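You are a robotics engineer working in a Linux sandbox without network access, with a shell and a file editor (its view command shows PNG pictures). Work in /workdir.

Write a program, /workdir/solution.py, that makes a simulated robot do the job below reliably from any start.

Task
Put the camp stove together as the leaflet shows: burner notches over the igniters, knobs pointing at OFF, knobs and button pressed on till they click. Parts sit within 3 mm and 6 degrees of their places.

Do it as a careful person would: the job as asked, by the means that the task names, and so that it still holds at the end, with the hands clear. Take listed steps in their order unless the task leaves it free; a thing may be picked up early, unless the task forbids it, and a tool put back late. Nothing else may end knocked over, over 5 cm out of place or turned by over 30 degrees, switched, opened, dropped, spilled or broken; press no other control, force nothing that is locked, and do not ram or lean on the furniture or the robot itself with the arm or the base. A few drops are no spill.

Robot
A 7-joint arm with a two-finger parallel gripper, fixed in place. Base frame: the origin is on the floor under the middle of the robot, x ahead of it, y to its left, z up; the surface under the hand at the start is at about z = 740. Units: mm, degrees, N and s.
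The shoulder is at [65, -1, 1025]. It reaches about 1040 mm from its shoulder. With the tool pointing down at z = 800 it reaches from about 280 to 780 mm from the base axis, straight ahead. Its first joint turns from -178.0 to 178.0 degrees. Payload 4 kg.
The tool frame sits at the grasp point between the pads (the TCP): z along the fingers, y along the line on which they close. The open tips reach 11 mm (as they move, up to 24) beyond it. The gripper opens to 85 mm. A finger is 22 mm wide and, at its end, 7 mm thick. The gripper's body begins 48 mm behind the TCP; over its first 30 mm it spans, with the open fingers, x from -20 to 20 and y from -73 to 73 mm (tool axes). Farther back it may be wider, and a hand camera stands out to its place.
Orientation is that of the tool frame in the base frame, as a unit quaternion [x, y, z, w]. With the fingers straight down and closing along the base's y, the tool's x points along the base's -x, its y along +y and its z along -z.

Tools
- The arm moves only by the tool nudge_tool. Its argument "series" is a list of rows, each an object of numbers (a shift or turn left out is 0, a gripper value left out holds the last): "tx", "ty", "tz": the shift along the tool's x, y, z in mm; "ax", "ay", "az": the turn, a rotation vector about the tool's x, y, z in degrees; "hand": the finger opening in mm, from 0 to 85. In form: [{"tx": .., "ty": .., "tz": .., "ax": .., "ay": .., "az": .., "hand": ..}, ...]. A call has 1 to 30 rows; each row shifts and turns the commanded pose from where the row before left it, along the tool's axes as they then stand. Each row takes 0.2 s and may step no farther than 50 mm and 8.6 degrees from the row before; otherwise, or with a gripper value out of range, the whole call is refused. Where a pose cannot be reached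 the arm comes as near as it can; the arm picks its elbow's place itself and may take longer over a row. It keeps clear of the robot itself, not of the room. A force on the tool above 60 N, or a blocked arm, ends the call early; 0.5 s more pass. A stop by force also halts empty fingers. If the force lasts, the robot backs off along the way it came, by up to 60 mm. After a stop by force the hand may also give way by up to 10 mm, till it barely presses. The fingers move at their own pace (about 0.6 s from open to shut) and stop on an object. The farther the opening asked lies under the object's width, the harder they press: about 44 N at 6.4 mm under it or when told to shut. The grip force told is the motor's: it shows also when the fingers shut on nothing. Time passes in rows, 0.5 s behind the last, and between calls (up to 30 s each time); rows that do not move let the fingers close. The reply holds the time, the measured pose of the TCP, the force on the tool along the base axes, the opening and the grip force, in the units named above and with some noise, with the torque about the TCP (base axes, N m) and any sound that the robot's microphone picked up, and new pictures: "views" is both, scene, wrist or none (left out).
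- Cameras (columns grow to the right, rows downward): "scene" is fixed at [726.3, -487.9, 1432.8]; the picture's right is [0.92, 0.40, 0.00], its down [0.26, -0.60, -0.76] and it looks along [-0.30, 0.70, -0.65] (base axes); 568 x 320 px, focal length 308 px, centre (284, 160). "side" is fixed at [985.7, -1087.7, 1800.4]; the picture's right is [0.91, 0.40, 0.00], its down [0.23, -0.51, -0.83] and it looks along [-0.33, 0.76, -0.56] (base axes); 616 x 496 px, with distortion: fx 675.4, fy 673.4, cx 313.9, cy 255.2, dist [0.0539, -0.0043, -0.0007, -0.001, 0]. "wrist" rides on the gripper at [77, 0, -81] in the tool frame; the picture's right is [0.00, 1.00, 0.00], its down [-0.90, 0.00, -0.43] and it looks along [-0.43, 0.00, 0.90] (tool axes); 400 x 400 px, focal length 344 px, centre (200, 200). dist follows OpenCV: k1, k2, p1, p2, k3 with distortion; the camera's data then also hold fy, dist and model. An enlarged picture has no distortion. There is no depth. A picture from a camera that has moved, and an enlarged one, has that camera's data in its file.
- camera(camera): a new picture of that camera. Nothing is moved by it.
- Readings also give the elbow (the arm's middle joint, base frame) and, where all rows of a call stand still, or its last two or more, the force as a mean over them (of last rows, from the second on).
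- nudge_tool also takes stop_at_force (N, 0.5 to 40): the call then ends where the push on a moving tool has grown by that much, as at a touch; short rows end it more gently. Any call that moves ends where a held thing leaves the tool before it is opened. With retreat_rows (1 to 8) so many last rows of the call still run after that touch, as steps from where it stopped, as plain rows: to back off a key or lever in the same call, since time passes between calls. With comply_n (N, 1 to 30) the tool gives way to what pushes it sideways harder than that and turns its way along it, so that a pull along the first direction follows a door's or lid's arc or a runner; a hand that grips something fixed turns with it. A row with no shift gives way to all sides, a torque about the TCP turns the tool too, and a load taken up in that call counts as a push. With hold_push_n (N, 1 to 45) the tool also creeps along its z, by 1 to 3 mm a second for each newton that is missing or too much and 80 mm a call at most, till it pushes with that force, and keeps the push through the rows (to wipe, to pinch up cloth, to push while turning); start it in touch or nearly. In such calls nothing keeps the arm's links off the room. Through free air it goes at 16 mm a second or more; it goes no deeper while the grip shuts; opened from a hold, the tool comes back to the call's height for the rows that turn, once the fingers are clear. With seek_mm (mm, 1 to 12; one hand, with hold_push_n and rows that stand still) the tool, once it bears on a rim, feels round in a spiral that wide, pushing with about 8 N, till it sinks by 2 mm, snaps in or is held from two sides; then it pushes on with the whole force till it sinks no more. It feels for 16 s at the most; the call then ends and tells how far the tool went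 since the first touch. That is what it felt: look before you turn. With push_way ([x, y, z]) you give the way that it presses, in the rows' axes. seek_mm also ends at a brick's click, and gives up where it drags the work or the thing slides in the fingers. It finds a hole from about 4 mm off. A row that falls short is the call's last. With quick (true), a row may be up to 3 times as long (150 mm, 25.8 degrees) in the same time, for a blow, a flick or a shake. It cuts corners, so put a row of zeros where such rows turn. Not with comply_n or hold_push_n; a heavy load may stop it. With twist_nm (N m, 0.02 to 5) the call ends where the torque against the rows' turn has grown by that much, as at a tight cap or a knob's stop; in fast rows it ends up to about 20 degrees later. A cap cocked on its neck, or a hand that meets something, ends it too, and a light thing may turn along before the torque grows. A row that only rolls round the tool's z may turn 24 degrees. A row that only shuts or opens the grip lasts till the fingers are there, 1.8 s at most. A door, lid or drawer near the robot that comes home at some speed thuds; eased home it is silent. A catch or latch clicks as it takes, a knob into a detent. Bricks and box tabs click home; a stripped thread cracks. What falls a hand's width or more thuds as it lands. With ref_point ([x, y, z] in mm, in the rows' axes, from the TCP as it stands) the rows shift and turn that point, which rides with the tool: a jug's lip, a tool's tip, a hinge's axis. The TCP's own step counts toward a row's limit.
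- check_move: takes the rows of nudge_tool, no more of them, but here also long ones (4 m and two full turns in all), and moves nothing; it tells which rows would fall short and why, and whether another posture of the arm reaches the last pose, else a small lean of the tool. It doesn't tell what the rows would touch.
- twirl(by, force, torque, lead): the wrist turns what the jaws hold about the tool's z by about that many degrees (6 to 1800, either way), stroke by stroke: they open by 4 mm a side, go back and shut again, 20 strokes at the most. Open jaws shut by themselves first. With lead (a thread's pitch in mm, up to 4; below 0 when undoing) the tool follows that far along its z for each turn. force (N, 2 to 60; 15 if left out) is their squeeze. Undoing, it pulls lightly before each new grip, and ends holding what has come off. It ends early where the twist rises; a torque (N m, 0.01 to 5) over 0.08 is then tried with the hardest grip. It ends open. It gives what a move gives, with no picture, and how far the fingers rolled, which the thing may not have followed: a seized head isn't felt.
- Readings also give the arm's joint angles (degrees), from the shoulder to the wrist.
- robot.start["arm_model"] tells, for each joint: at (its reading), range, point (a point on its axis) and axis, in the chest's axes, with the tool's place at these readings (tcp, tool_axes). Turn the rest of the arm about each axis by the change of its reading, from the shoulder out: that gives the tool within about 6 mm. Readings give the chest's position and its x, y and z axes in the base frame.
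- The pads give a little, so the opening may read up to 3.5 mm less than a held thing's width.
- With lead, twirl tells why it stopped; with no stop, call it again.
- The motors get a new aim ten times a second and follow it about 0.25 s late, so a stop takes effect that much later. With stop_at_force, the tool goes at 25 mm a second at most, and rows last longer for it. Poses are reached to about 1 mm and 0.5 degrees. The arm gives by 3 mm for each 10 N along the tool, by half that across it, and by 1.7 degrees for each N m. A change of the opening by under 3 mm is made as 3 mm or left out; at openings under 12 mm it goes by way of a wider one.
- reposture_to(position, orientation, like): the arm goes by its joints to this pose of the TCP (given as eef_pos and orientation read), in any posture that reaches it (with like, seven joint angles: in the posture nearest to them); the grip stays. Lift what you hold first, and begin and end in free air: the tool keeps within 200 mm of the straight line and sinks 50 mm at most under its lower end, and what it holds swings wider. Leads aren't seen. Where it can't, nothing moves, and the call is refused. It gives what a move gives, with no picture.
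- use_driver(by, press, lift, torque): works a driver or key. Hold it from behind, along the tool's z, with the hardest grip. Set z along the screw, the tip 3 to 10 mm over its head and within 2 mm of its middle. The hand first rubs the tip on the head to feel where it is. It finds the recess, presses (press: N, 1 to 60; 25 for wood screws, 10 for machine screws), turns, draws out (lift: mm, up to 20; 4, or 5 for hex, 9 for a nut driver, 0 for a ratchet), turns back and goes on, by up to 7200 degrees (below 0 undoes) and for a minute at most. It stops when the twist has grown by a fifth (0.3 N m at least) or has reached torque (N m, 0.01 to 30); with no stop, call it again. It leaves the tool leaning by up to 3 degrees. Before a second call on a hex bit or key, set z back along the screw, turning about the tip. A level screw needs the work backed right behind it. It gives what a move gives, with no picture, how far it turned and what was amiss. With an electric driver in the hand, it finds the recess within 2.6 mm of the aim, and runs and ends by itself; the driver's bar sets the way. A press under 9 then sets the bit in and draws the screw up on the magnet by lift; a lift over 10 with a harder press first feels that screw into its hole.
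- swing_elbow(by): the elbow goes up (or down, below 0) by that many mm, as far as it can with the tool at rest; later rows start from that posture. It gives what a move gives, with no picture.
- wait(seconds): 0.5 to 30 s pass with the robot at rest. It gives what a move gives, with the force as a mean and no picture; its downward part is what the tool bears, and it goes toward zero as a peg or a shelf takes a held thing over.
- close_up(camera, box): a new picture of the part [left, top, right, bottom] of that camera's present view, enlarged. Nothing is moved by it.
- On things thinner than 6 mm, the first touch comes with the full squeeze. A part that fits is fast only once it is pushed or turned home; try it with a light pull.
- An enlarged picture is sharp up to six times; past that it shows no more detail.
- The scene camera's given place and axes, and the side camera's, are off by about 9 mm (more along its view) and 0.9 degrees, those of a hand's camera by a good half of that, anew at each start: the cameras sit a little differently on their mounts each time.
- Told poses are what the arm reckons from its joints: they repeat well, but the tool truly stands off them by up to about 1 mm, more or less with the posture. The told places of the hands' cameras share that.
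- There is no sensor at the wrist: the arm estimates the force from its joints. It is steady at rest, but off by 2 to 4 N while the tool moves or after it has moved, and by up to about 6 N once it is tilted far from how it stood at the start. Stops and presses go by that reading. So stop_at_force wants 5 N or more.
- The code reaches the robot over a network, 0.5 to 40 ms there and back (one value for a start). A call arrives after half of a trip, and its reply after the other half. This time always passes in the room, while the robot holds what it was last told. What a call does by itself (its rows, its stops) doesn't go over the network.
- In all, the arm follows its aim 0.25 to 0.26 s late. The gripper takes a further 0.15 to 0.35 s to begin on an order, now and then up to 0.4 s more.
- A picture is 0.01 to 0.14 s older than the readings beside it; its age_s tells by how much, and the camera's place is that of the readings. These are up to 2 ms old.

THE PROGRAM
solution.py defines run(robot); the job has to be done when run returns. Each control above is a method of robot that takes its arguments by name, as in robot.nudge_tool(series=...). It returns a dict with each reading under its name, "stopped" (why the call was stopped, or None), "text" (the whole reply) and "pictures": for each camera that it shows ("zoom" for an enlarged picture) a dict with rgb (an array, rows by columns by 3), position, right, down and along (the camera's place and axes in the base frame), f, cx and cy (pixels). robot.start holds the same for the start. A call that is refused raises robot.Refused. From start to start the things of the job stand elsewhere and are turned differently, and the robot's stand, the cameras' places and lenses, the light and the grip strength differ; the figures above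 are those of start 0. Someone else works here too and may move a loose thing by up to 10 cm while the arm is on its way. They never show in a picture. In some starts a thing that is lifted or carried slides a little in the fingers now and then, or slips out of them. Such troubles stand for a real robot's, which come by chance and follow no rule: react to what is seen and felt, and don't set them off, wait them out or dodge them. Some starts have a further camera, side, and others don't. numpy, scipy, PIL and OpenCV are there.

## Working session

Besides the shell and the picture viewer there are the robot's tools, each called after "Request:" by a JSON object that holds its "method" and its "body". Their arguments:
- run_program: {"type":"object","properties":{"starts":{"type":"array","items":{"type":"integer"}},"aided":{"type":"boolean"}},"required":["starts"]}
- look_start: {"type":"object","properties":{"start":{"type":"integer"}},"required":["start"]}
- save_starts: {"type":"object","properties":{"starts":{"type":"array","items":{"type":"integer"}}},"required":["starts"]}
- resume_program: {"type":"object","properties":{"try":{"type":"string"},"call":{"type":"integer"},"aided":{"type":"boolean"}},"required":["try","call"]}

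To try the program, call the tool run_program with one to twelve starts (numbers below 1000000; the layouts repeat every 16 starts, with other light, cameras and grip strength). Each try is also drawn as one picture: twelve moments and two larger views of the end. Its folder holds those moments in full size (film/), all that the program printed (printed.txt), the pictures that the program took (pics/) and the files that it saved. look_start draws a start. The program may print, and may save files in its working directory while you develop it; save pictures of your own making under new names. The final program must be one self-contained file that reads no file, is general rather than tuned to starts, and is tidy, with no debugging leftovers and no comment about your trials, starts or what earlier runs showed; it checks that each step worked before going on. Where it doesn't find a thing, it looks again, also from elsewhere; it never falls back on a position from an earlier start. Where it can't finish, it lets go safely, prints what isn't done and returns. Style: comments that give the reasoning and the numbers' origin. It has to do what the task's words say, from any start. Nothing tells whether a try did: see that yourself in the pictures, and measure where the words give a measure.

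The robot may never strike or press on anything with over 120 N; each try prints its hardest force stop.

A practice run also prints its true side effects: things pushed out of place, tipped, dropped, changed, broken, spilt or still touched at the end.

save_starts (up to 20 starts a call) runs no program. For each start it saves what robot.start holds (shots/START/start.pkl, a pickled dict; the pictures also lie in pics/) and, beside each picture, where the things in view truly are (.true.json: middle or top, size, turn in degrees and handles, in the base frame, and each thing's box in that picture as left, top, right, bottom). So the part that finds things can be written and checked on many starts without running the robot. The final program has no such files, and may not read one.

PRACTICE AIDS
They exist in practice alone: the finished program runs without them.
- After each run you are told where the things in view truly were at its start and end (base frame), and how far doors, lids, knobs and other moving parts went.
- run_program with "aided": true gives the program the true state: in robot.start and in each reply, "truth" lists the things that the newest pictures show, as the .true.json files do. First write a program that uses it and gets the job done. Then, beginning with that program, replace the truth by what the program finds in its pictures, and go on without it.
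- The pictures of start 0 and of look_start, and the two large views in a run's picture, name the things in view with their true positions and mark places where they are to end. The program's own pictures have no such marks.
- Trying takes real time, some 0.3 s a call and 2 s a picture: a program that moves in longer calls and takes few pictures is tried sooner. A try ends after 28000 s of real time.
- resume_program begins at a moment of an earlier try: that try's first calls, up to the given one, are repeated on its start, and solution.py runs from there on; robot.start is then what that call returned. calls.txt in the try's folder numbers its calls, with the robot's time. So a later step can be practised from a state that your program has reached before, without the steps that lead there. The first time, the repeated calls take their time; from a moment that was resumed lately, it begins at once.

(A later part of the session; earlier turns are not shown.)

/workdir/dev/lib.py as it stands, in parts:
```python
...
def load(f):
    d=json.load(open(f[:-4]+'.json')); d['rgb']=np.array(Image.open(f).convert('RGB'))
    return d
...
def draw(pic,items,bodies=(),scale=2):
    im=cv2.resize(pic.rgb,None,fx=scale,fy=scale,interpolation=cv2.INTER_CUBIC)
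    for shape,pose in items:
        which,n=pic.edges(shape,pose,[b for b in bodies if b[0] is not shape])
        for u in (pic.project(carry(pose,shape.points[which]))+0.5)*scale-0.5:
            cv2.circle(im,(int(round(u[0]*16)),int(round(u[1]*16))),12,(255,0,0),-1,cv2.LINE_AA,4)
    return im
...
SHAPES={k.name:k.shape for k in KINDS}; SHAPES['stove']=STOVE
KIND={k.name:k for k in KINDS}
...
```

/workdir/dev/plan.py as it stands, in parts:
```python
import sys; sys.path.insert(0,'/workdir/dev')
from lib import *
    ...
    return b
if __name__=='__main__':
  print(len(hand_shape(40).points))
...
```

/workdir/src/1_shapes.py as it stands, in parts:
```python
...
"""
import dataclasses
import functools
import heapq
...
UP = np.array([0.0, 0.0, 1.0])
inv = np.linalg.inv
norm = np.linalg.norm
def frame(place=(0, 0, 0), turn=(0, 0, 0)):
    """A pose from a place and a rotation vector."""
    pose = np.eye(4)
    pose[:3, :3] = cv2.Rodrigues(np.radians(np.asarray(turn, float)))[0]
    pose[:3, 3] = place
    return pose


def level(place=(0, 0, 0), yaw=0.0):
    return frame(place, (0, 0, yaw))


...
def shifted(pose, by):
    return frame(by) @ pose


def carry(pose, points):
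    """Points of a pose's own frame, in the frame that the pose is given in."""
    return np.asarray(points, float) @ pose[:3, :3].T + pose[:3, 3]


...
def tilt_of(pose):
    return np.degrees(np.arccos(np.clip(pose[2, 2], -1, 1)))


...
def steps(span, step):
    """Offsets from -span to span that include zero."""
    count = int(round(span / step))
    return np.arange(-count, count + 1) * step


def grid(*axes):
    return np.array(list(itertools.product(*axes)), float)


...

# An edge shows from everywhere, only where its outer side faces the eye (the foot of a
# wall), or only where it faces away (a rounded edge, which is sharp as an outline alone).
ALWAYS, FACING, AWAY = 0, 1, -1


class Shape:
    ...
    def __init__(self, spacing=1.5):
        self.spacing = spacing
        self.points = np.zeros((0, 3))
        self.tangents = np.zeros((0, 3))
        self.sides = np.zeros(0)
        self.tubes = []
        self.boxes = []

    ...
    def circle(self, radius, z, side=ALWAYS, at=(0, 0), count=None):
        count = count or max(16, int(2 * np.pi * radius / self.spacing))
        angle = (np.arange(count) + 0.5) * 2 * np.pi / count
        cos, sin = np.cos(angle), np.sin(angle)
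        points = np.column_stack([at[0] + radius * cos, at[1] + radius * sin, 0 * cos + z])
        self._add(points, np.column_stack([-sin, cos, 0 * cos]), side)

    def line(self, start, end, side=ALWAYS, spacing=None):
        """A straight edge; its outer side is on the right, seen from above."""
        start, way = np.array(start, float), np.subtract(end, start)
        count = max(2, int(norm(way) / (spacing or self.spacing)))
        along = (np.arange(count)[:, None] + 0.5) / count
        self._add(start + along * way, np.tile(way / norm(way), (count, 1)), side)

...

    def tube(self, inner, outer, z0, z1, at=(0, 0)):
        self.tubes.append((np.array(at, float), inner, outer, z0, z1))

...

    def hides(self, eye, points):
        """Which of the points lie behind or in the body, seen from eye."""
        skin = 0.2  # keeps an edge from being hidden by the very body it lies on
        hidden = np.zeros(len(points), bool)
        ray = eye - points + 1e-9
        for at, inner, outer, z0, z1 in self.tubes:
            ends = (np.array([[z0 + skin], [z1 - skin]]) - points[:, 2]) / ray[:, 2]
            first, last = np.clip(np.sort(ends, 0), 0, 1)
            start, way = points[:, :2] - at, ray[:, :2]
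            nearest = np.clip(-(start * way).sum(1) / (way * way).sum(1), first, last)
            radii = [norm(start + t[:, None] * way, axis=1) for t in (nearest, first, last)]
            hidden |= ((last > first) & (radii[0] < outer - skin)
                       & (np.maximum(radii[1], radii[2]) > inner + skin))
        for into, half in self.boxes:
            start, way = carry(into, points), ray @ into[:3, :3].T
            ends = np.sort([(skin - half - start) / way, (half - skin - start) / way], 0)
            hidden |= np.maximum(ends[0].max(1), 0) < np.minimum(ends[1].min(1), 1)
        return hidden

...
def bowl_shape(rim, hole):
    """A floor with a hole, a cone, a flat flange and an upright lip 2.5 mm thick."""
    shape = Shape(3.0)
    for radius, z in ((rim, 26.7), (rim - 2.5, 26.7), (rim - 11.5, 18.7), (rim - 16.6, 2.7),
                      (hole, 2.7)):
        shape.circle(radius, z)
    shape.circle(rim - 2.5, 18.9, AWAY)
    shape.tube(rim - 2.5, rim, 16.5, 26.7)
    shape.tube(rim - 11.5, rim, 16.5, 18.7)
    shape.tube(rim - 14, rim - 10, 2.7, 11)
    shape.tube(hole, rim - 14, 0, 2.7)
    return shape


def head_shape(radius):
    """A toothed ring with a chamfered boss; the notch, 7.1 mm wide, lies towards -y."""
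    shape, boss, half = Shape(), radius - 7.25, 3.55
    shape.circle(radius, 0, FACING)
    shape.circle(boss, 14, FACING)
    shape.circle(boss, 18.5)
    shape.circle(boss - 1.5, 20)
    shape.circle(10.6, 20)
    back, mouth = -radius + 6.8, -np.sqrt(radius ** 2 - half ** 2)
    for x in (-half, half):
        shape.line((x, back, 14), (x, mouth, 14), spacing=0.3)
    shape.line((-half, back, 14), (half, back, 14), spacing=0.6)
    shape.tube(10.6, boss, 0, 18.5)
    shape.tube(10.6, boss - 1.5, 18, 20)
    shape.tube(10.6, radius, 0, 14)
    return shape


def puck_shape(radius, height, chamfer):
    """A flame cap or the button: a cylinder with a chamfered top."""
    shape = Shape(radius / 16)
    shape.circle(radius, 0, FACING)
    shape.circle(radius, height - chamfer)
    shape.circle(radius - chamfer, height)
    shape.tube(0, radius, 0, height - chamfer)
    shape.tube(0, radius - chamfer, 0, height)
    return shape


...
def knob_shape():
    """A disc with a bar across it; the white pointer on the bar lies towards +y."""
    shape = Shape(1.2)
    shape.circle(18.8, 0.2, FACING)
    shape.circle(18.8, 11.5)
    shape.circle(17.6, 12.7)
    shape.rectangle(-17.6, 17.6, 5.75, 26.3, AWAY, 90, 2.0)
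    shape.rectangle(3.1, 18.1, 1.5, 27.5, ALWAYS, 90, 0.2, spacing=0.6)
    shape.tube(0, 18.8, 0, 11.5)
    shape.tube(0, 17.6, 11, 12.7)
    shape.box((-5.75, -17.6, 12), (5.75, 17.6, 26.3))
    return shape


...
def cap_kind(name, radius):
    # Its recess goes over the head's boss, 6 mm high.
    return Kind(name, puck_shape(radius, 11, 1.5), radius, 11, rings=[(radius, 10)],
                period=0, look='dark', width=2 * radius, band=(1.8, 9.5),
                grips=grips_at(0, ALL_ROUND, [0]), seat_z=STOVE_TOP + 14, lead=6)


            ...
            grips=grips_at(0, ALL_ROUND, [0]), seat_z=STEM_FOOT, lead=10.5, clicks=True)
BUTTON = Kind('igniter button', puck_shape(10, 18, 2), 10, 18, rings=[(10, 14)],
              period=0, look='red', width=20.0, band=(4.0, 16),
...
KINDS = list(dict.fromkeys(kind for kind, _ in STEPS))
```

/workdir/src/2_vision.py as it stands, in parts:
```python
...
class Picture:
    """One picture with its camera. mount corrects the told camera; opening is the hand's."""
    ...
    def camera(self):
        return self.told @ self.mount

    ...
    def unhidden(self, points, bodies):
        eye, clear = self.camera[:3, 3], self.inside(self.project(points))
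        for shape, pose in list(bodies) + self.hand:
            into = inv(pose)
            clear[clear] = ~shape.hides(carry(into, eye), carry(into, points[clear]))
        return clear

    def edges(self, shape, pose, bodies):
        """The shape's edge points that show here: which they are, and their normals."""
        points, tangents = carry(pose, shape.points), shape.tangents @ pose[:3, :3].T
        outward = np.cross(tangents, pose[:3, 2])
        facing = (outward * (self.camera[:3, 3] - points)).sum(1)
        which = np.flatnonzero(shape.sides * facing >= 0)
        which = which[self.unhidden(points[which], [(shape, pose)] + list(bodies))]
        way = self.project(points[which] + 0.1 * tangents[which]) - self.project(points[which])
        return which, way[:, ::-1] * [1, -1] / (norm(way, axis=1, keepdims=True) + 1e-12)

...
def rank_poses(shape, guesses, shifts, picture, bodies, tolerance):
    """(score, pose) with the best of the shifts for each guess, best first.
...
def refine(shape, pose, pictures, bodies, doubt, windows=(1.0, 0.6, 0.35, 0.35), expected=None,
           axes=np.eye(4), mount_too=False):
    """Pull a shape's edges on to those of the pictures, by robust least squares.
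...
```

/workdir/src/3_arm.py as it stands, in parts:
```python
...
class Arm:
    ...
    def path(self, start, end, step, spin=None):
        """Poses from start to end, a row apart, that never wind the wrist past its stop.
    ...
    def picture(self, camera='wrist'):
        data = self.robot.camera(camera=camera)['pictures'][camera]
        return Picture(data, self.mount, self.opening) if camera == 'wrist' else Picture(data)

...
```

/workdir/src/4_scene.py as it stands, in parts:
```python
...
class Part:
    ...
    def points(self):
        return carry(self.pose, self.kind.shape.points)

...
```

```bash
cd /workdir && cat >> dev/lib.py <<'EOF'
def unpack(d):
    t=d['told']
    return Picture(dict(rgb=cv2.imdecode(d['png'],1),right=t[:3,0],down=t[:3,1],along=t[:3,2],position=t[:3,3],f=d['focal'],cx=d['middle'][0]+.5,cy=d['middle'][1]+.5),d['mount'],d['opening'])
def loaddrop(f):
    d=pickle.load(open(f,'rb')); d['wide']=unpack(d['wide']); d['pics']=[unpack(p) for p in d['pics']]
    d['bodies']=[(SHAPES[n],q) for n,q in d['bodies']]; d['kind']=KIND[d['kind']]; d['name']=f.split('/')[-2][4:].replace('start','s')+'/'+f[-6:-4]
    return d
def sheet(ims,labels,cols,size,out):
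    T=[]
    for im,l in zip(ims,labels):
        im=cv2.resize(im,(size,size),interpolation=cv2.INTER_AREA); cv2.putText(im,l,(3,13),0,0.42,(255,255,0),1,cv2.LINE_AA); T.append(im)
    while len(T)%cols: T.append(0*T[0])
    Image.fromarray(np.vstack([np.hstack(T[i:i+cols]) for i in range(0,len(T),cols)])).save(out)
EOF
python - <<'EOF'
import sys; sys.path.insert(0,'/workdir/dev')
from lib import *
D=[loaddrop(f) for f in sorted(glob.glob('/workdir/runs/021_*/drop_*.pkl'))]
D.sort(key=lambda d:KINDS.index(d['kind']))
sheet([(np.sqrt(d['pics'][1].rgb/255)*255).astype(np.uint8) for d in D],[d['name']+' '+d['kind'].name[:12] for d in D],8,200,'/tmp/m.png')
EOF
```

```text
(no output)
```

View /tmp/m.png

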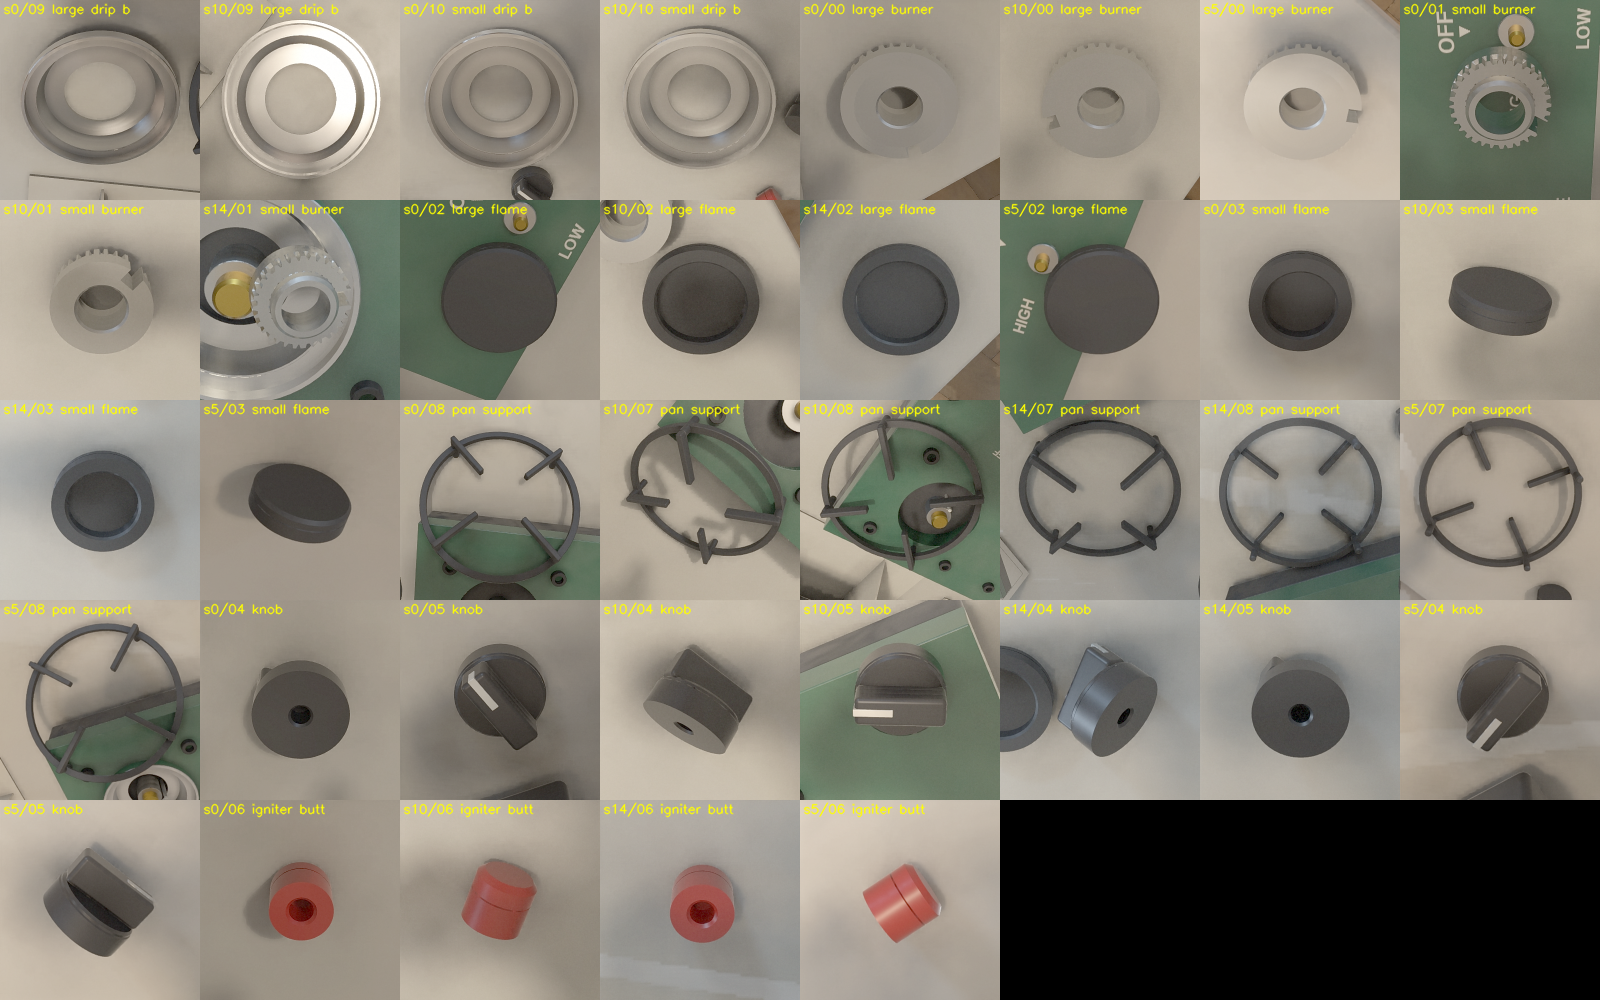

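```bash
cd /workdir && python - <<'EOF'
p='src/1_shapes.py'; s=open(p).read()
s=s.replace('''# An edge shows from everywhere, only where its outer side faces the eye (the foot of a
# wall), or only where it faces away (a rounded edge, which is sharp as an outline alone).
ALWAYS, FACING, AWAY = 0, 1, -1
''','''# An edge shows from everywhere, only where its outer side faces the eye (the foot of a
# wall), or only where it faces away (a rounded edge, which is sharp as an outline alone).
# A part that has toppled also shows the edges under it and the outline of its round wall.
ALWAYS, FACING, AWAY, UNDER, OUTLINE = range(5)
''')
s=s.replace('''        self.sides = np.zeros(0)
''','''        self.sides = np.zeros(0, int)
''')
s=s.replace('''    def tube(self, inner''','''    def wall(self, radius, z0, z1):
        for yaw in range(0, 360, 12):
            self.line(*carry(level(yaw=yaw), [(radius, 0, z0), (radius, 0, z1)]), OUTLINE)

    def tube(self, inner''')
s=s.replace('''    def hides(self, eye, points):''','''    def shown(self, eye):
        """The indices of the edge points that show from eye, unless a body hides them."""
        rays = eye - self.points
        facing = (np.cross(self.tangents, UP) * rays).sum(1) >= 0
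        below, aslant = rays[:, 2] < 0, norm(rays[:, :2], axis=1)
        # Of a wall's lines, 12 degrees apart, the one that the ray grazes is its outline.
        grazed = (np.abs((self.points * rays)[:, :2].sum(1))
                  < np.sin(np.radians(6)) * aslant * norm(self.points[:, :2], axis=1))
        return np.flatnonzero(np.choose(self.sides, [
            True, facing | below, facing == below, below, grazed & (aslant > 1.5 * rays[:, 2])]))

    def round_part(self):
        """The same shape with only those edges that stay the same when it turns on its axis."""
        other = copy.copy(self)
        keep = np.abs((self.points * self.tangents)[:, :2].sum(1)) < 1e-6
        other.points, other.tangents = self.points[keep], self.tangents[keep]
        other.sides = self.sides[keep]
        return other

    def hides(self, eye, points):''')
s=s.replace("import dataclasses\n","import copy\nimport dataclasses\n")
s=s.replace('''    shape.circle(rim - 2.5, 18.9, AWAY)
''','''    shape.circle(rim - 2.5, 18.9, AWAY)
    for radius, z in ((rim, 16.5), (rim - 14, 0), (hole, 0)):
        shape.circle(radius, z, UNDER)
''')
s=s.replace('''    shape.circle(10.6, 20)
''','''    shape.circle(10.6, 20)
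    shape.circle(10.6, 0, UNDER)
    shape.wall(radius, 0, 14)
''')
s=s.replace('''def puck_shape(radius, height, chamfer):
    """A flame cap or the button: a cylinder with a chamfered top."""''','''def puck_shape(radius, height, chamfer, hollow):
    """A flame cap or the button: a cylinder with a chamfered top and a hollow under it."""''')
s=s.replace('''    shape.circle(radius - chamfer, height)
''','''    shape.circle(radius - chamfer, height)
    shape.circle(hollow, 0, UNDER)
    shape.wall(radius, 0, height - chamfer)
''')
s=s.replace("puck_shape(radius, 11, 1.5)","puck_shape(radius, 11, 1.5, radius - 6.2)").replace("puck_shape(10, 18, 2)","puck_shape(10, 18, 2, 4.8)")
s=s.replace('''    shape.circle(17.6, 12.7)
''','''    shape.circle(17.6, 12.7)
    shape.circle(4.8, 0, UNDER)
    shape.wall(18.8, 0, 11.5)
''')
open(p,'w').write(s)

p='src/2_vision.py'; s=open(p).read()
old=s[s.index("        outward = np.cross(tangents, pose[:3, 2])"):s.index("        which = which[self.unhidden(")]
s=s.replace(old,"        which = shape.shown(carry(inv(pose), self.camera[:3, 3]))\n")
open(p,'w').write(s)
EOF
cat > dev/fall.py <<'EOF'
import sys; sys.path.insert(0,'/workdir/dev')
from lib import *
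np.set_printoptions(precision=2,suppress=True,linewidth=200)
LOOSE=(8,8,15,15,15,15)
def lying(kind, picture, place, levels):
    shape=kind.shape.round_part()
    step = 15 if kind.radius<40 else 9
    eye=picture.camera[:3,3]
    guesses=[]
    for tilt in range(0,181,step):
        for heading in np.linspace(0,360,1+int(360*np.sin(np.radians(tilt))/step),endpoint=False):
            pose=level(yaw=heading)@frame(turn=(0,tilt,0))@frame(-UP*kind.height/2)
            low=carry(pose,kind.shape.points)[:,2].min()
            for z in levels:
                guesses.append(shifted(pose,eye+(place-eye)*(z-low-eye[2])/(place[2]-eye[2])))
    tol=0.8+kind.radius/40
    span=6+kind.radius/4
    ranked=rank_poses(shape,guesses,grid(steps(span,tol*1.3),steps(span,tol*1.3),[0]),picture,[],tol)
    return ranked
def roll(kind,pose,picture,bodies):
    if not kind.period: return pose
    r=rank_poses(kind.shape,[pose@level(yaw=y) for y in np.arange(0,kind.period,kind.period/40)],np.zeros((1,3)),picture,bodies,1.2)
    return r[0][1] if r else pose
def solve(d,rng):
    kind=d['kind']; pics=d['pics']; bodies=d['bodies']
    place=d['centre']+np.append(rng.normal(0,3,2),0)
    t0=time.time()
    ranked=lying(kind,pics[0],place,(740,810))
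    t1=time.time()
    picked=[]
    for sc,pose in ranked:
        if all(pose[:3,2]@o[:3,2]<0.93 or abs(pose[2,3]-o[2,3])>30 for o in picked): picked.append(pose)
        if len(picked)==10: break
    fits=[]
    rp=kind.shape.round_part()
    for pose in picked:
        f=refine(rp,pose,pics[:1],[],LOOSE,(3,2,1.2,.8))
        f=refine(kind.shape,roll(kind,f.pose,pics[0],[]),pics[:1],[],LOOSE,(1.5,.8,.5))
        fits.append(f)
    t2=time.time()
    out=[]
    for f in fits:
        g=refine(kind.shape,f.pose,pics,bodies,LOOSE,(5,3,2,1.2,.8,.5,.5))
        out.append((g.quality,f.quality,g.pose))
    out.sort(key=lambda o:-o[0])
    return out,(t1-t0,t2-t1,time.time()-t2)
if __name__=='__main__':
    D=[loaddrop(f) for f in sorted(glob.glob(sys.argv[1]))]
    D.sort(key=lambda d:KINDS.index(d['kind']))
    rng=np.random.default_rng(0); ims=[]; L=[]
    for d in D:
        out,t=solve(d,rng); q,q1,pose=out[0]
        rival=[o for o in out if o[2][:3,2]@pose[:3,2]<0.9]
        err=carry(pose,UP*d['kind'].height/2)-d['centre']
        print('%-7s %-18s q %.2f (1 view %.2f best %.2f) tilt %3d err %s rival %.2f/%3d  t %s'%(d['name'],d['kind'].name,q,q1,max(o[1] for o in out),tilt_of(pose),err.round(0),rival[0][0] if rival else 0,tilt_of(rival[0][2]) if rival else 0,np.round(t,1)),flush=True)
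        p=d['pics'][1]; p.rgb=(np.sqrt(p.rgb/255)*255).astype(np.uint8)
        ims.append(draw(p,[(d['kind'].shape,pose)],d['bodies'],1)); L.append(d['name'])
    sheet(ims,L,8,220,'/tmp/m.png')
EOF
python dev/fall.py 'runs/021_*/drop_*.pkl'
```

```text
s0/09   large drip bowl    q 0.73 (1 view 0.99 best 0.99) tilt   0 err [-1. -0.  1.] rival 0.40/179  t [7.1 0.3 2.9]
s10/09  large drip bowl    q 0.97 (1 view 0.96 best 0.97) tilt   0 err [-0. -1.  2.] rival 0.39/177  t [6.1 0.3 2.9]
s0/10   small drip bowl    q 0.71 (1 view 0.36 best 0.98) tilt   0 err [-1. -0.  1.] rival 0.39/178  t [6.1 0.4 2.9]
s10/10  small drip bowl    q 0.62 (1 view 0.97 best 0.98) tilt   0 err [ 0. -1.  1.] rival 0.38/175  t [6.5 0.3 2.6]
s0/00   large burner head  q 0.56 (1 view 0.91 best 0.91) tilt 179 err [-0.  0.  0.] rival 0.25/143  t [1.7 0.8 1.8]
s10/00  large burner head  q 0.55 (1 view 0.66 best 0.89) tilt 179 err [ 0. -1.  0.] rival 0.19/ 10  t [1.9 0.9 1.8]
s5/00   large burner head  q 0.56 (1 view 0.92 best 0.94) tilt 179 err [-0.  1.  0.] rival 0.19/  7  t [1.8 0.9 1.9]
s0/01   small burner head  q 0.70 (1 view 0.51 best 0.95) tilt   3 err [-1.  0.  1.] rival 0.36/171  t [1.4 0.8 1.4]
s10/01  small burner head  q 0.80 (1 view 0.78 best 0.89) tilt 179 err [-0. -1.  0.] rival 0.28/144  t [1.4 0.8 1.7]
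s14/01  small burner head  q 0.77 (1 view 0.73 best 0.86) tilt  11 err [-0.  0. -0.] rival 0.32/ 16  t [1.3 0.8 1.4]
s0/02   large flame cap    q 0.72 (1 view 0.99 best 0.99) tilt   0 err [-0.  0.  0.] rival 0.51/179  t [1.5 0.2 1.7]
s10/02  large flame cap    q 0.60 (1 view 0.79 best 0.84) tilt 179 err [ 0. -0.  1.] rival 0.48/  0  t [1.5 0.2 1.8]
s14/02  large flame cap    q 0.70 (1 view 0.83 best 0.83) tilt 179 err [ 0. -0.  1.] rival 0.51/  0  t [1.4 0.2 1.6]
s5/02   large flame cap    q 0.54 (1 view 0.69 best 0.98) tilt   8 err [-1. -0.  0.] rival 0.38/170  t [1.3 0.2 1.5]
s0/03   small flame cap    q 0.66 (1 view 0.77 best 0.81) tilt 178 err [-1.  0.  0.] rival 0.45/  7  t [1.4 0.2 1.7]
s10/03  small flame cap    q 0.84 (1 view 0.87 best 0.87) tilt  89 err [ 0. -1. -0.] rival 0.29/ 77  t [1.4 0.2 1.8]
s14/03  small flame cap    q 0.68 (1 view 0.81 best 0.83) tilt 179 err [-1. -0.  1.] rival 0.53/  0  t [1.6 0.2 1.8]
s5/03   small flame cap    q 0.82 (1 view 0.88 best 0.88) tilt  90 err [-0. -1.  0.] rival 0.31/ 79  t [1.6 0.2 1.8]
s0/08   pan support        q 0.84 (1 view 0.89 best 0.89) tilt  34 err [-1. -1.  1.] rival 0.49/145  t [6.  1.9 2.8]
s10/07  pan support        q 0.84 (1 view 0.90 best 0.90) tilt  34 err [ 1. -1.  1.] rival 0.41/145  t [5.3 2.  3.2]
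s10/08  pan support        q 0.82 (1 view 0.87 best 0.87) tilt   8 err [ 0. -1.  0.] rival 0.26/152  t [6.1 2.  3.7]
s14/07  pan support        q 0.48 (1 view 0.72 best 0.72) tilt 179 err [ 0. -1. -3.] rival 0.25/ 14  t [5.  2.2 3.7]
s14/08  pan support        q 0.89 (1 view 0.91 best 0.91) tilt 179 err [-0. -0.  1.] rival 0.67/  0  t [5.1 1.9 3.5]
s5/07   pan support        q 0.80 (1 view 0.84 best 0.84) tilt 179 err [-0. -0.  1.] rival 0.64/  0  t [4.8 2.  3.7]
s5/08   pan support        q 0.74 (1 view 0.86 best 0.86) tilt  34 err [-0.  0.  1.] rival 0.38/145  t [5.5 2.1 3.1]
s0/04   knob               q 0.71 (1 view 1.00 best 1.00) tilt 178 err [-1. -0.  2.] rival 0.28/ 45  t [1.2 0.8 1.8]
s0/05   knob               q 0.62 (1 view 0.96 best 0.96) tilt   0 err [-0. -0.  1.] rival 0.59/174  t [1.1 0.9 2. ]
s10/04  knob               q 0.61 (1 view 0.88 best 0.88) tilt 130 err [ 0. -0.  0.] rival 0.41/170  t [1.1 0.9 2. ]
s10/05  knob               q 0.77 (1 view 0.96 best 0.96) tilt   0 err [ 0. -0. -0.] rival 0.65/175  t [1.1 0.9 1.7]
s14/04  knob               q 0.82 (1 view 0.88 best 0.88) tilt 130 err [ 0. -1.  1.] rival 0.39/ 50  t [1.  0.9 2. ]
s14/05  knob               q 0.75 (1 view 0.99 best 0.99) tilt 178 err [ 0. -0.  1.] rival 0.28/ 14  t [1.2 0.8 1.9]
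s5/04   knob               q 0.55 (1 view 0.53 best 0.95) tilt 178 err [ -1.   1. -16.] rival 0.46/  1  t [1.2 0.8 1.9]
s5/05   knob               q 0.35 (1 view 0.64 best 0.64) tilt  93 err [ 0. -0. -6.] rival 0.34/ 59  t [1.2 0.9 2.1]
s0/06   igniter button     q 0.82 (1 view 0.92 best 1.00) tilt 179 err [0. 0. 1.] rival 0.57/  0  t [1.4 0.2 2.1]
s10/06  igniter button     q 0.46 (1 view 0.50 best 0.71) tilt  78 err [-0. -0.  0.] rival 0.42/168  t [1.4 0.3 2.1]
s14/06  igniter button     q 0.91 (1 view 0.98 best 0.99) tilt 179 err [-1. -0.  0.] rival 0.62/  0  t [1.2 0.2 1.9]
s5/06   igniter button     q 0.42 (1 view 0.52 best 0.55) tilt 160 err [-1.  2. -4.] rival 0.37/128  t [1.3 0.3 2. ]
```

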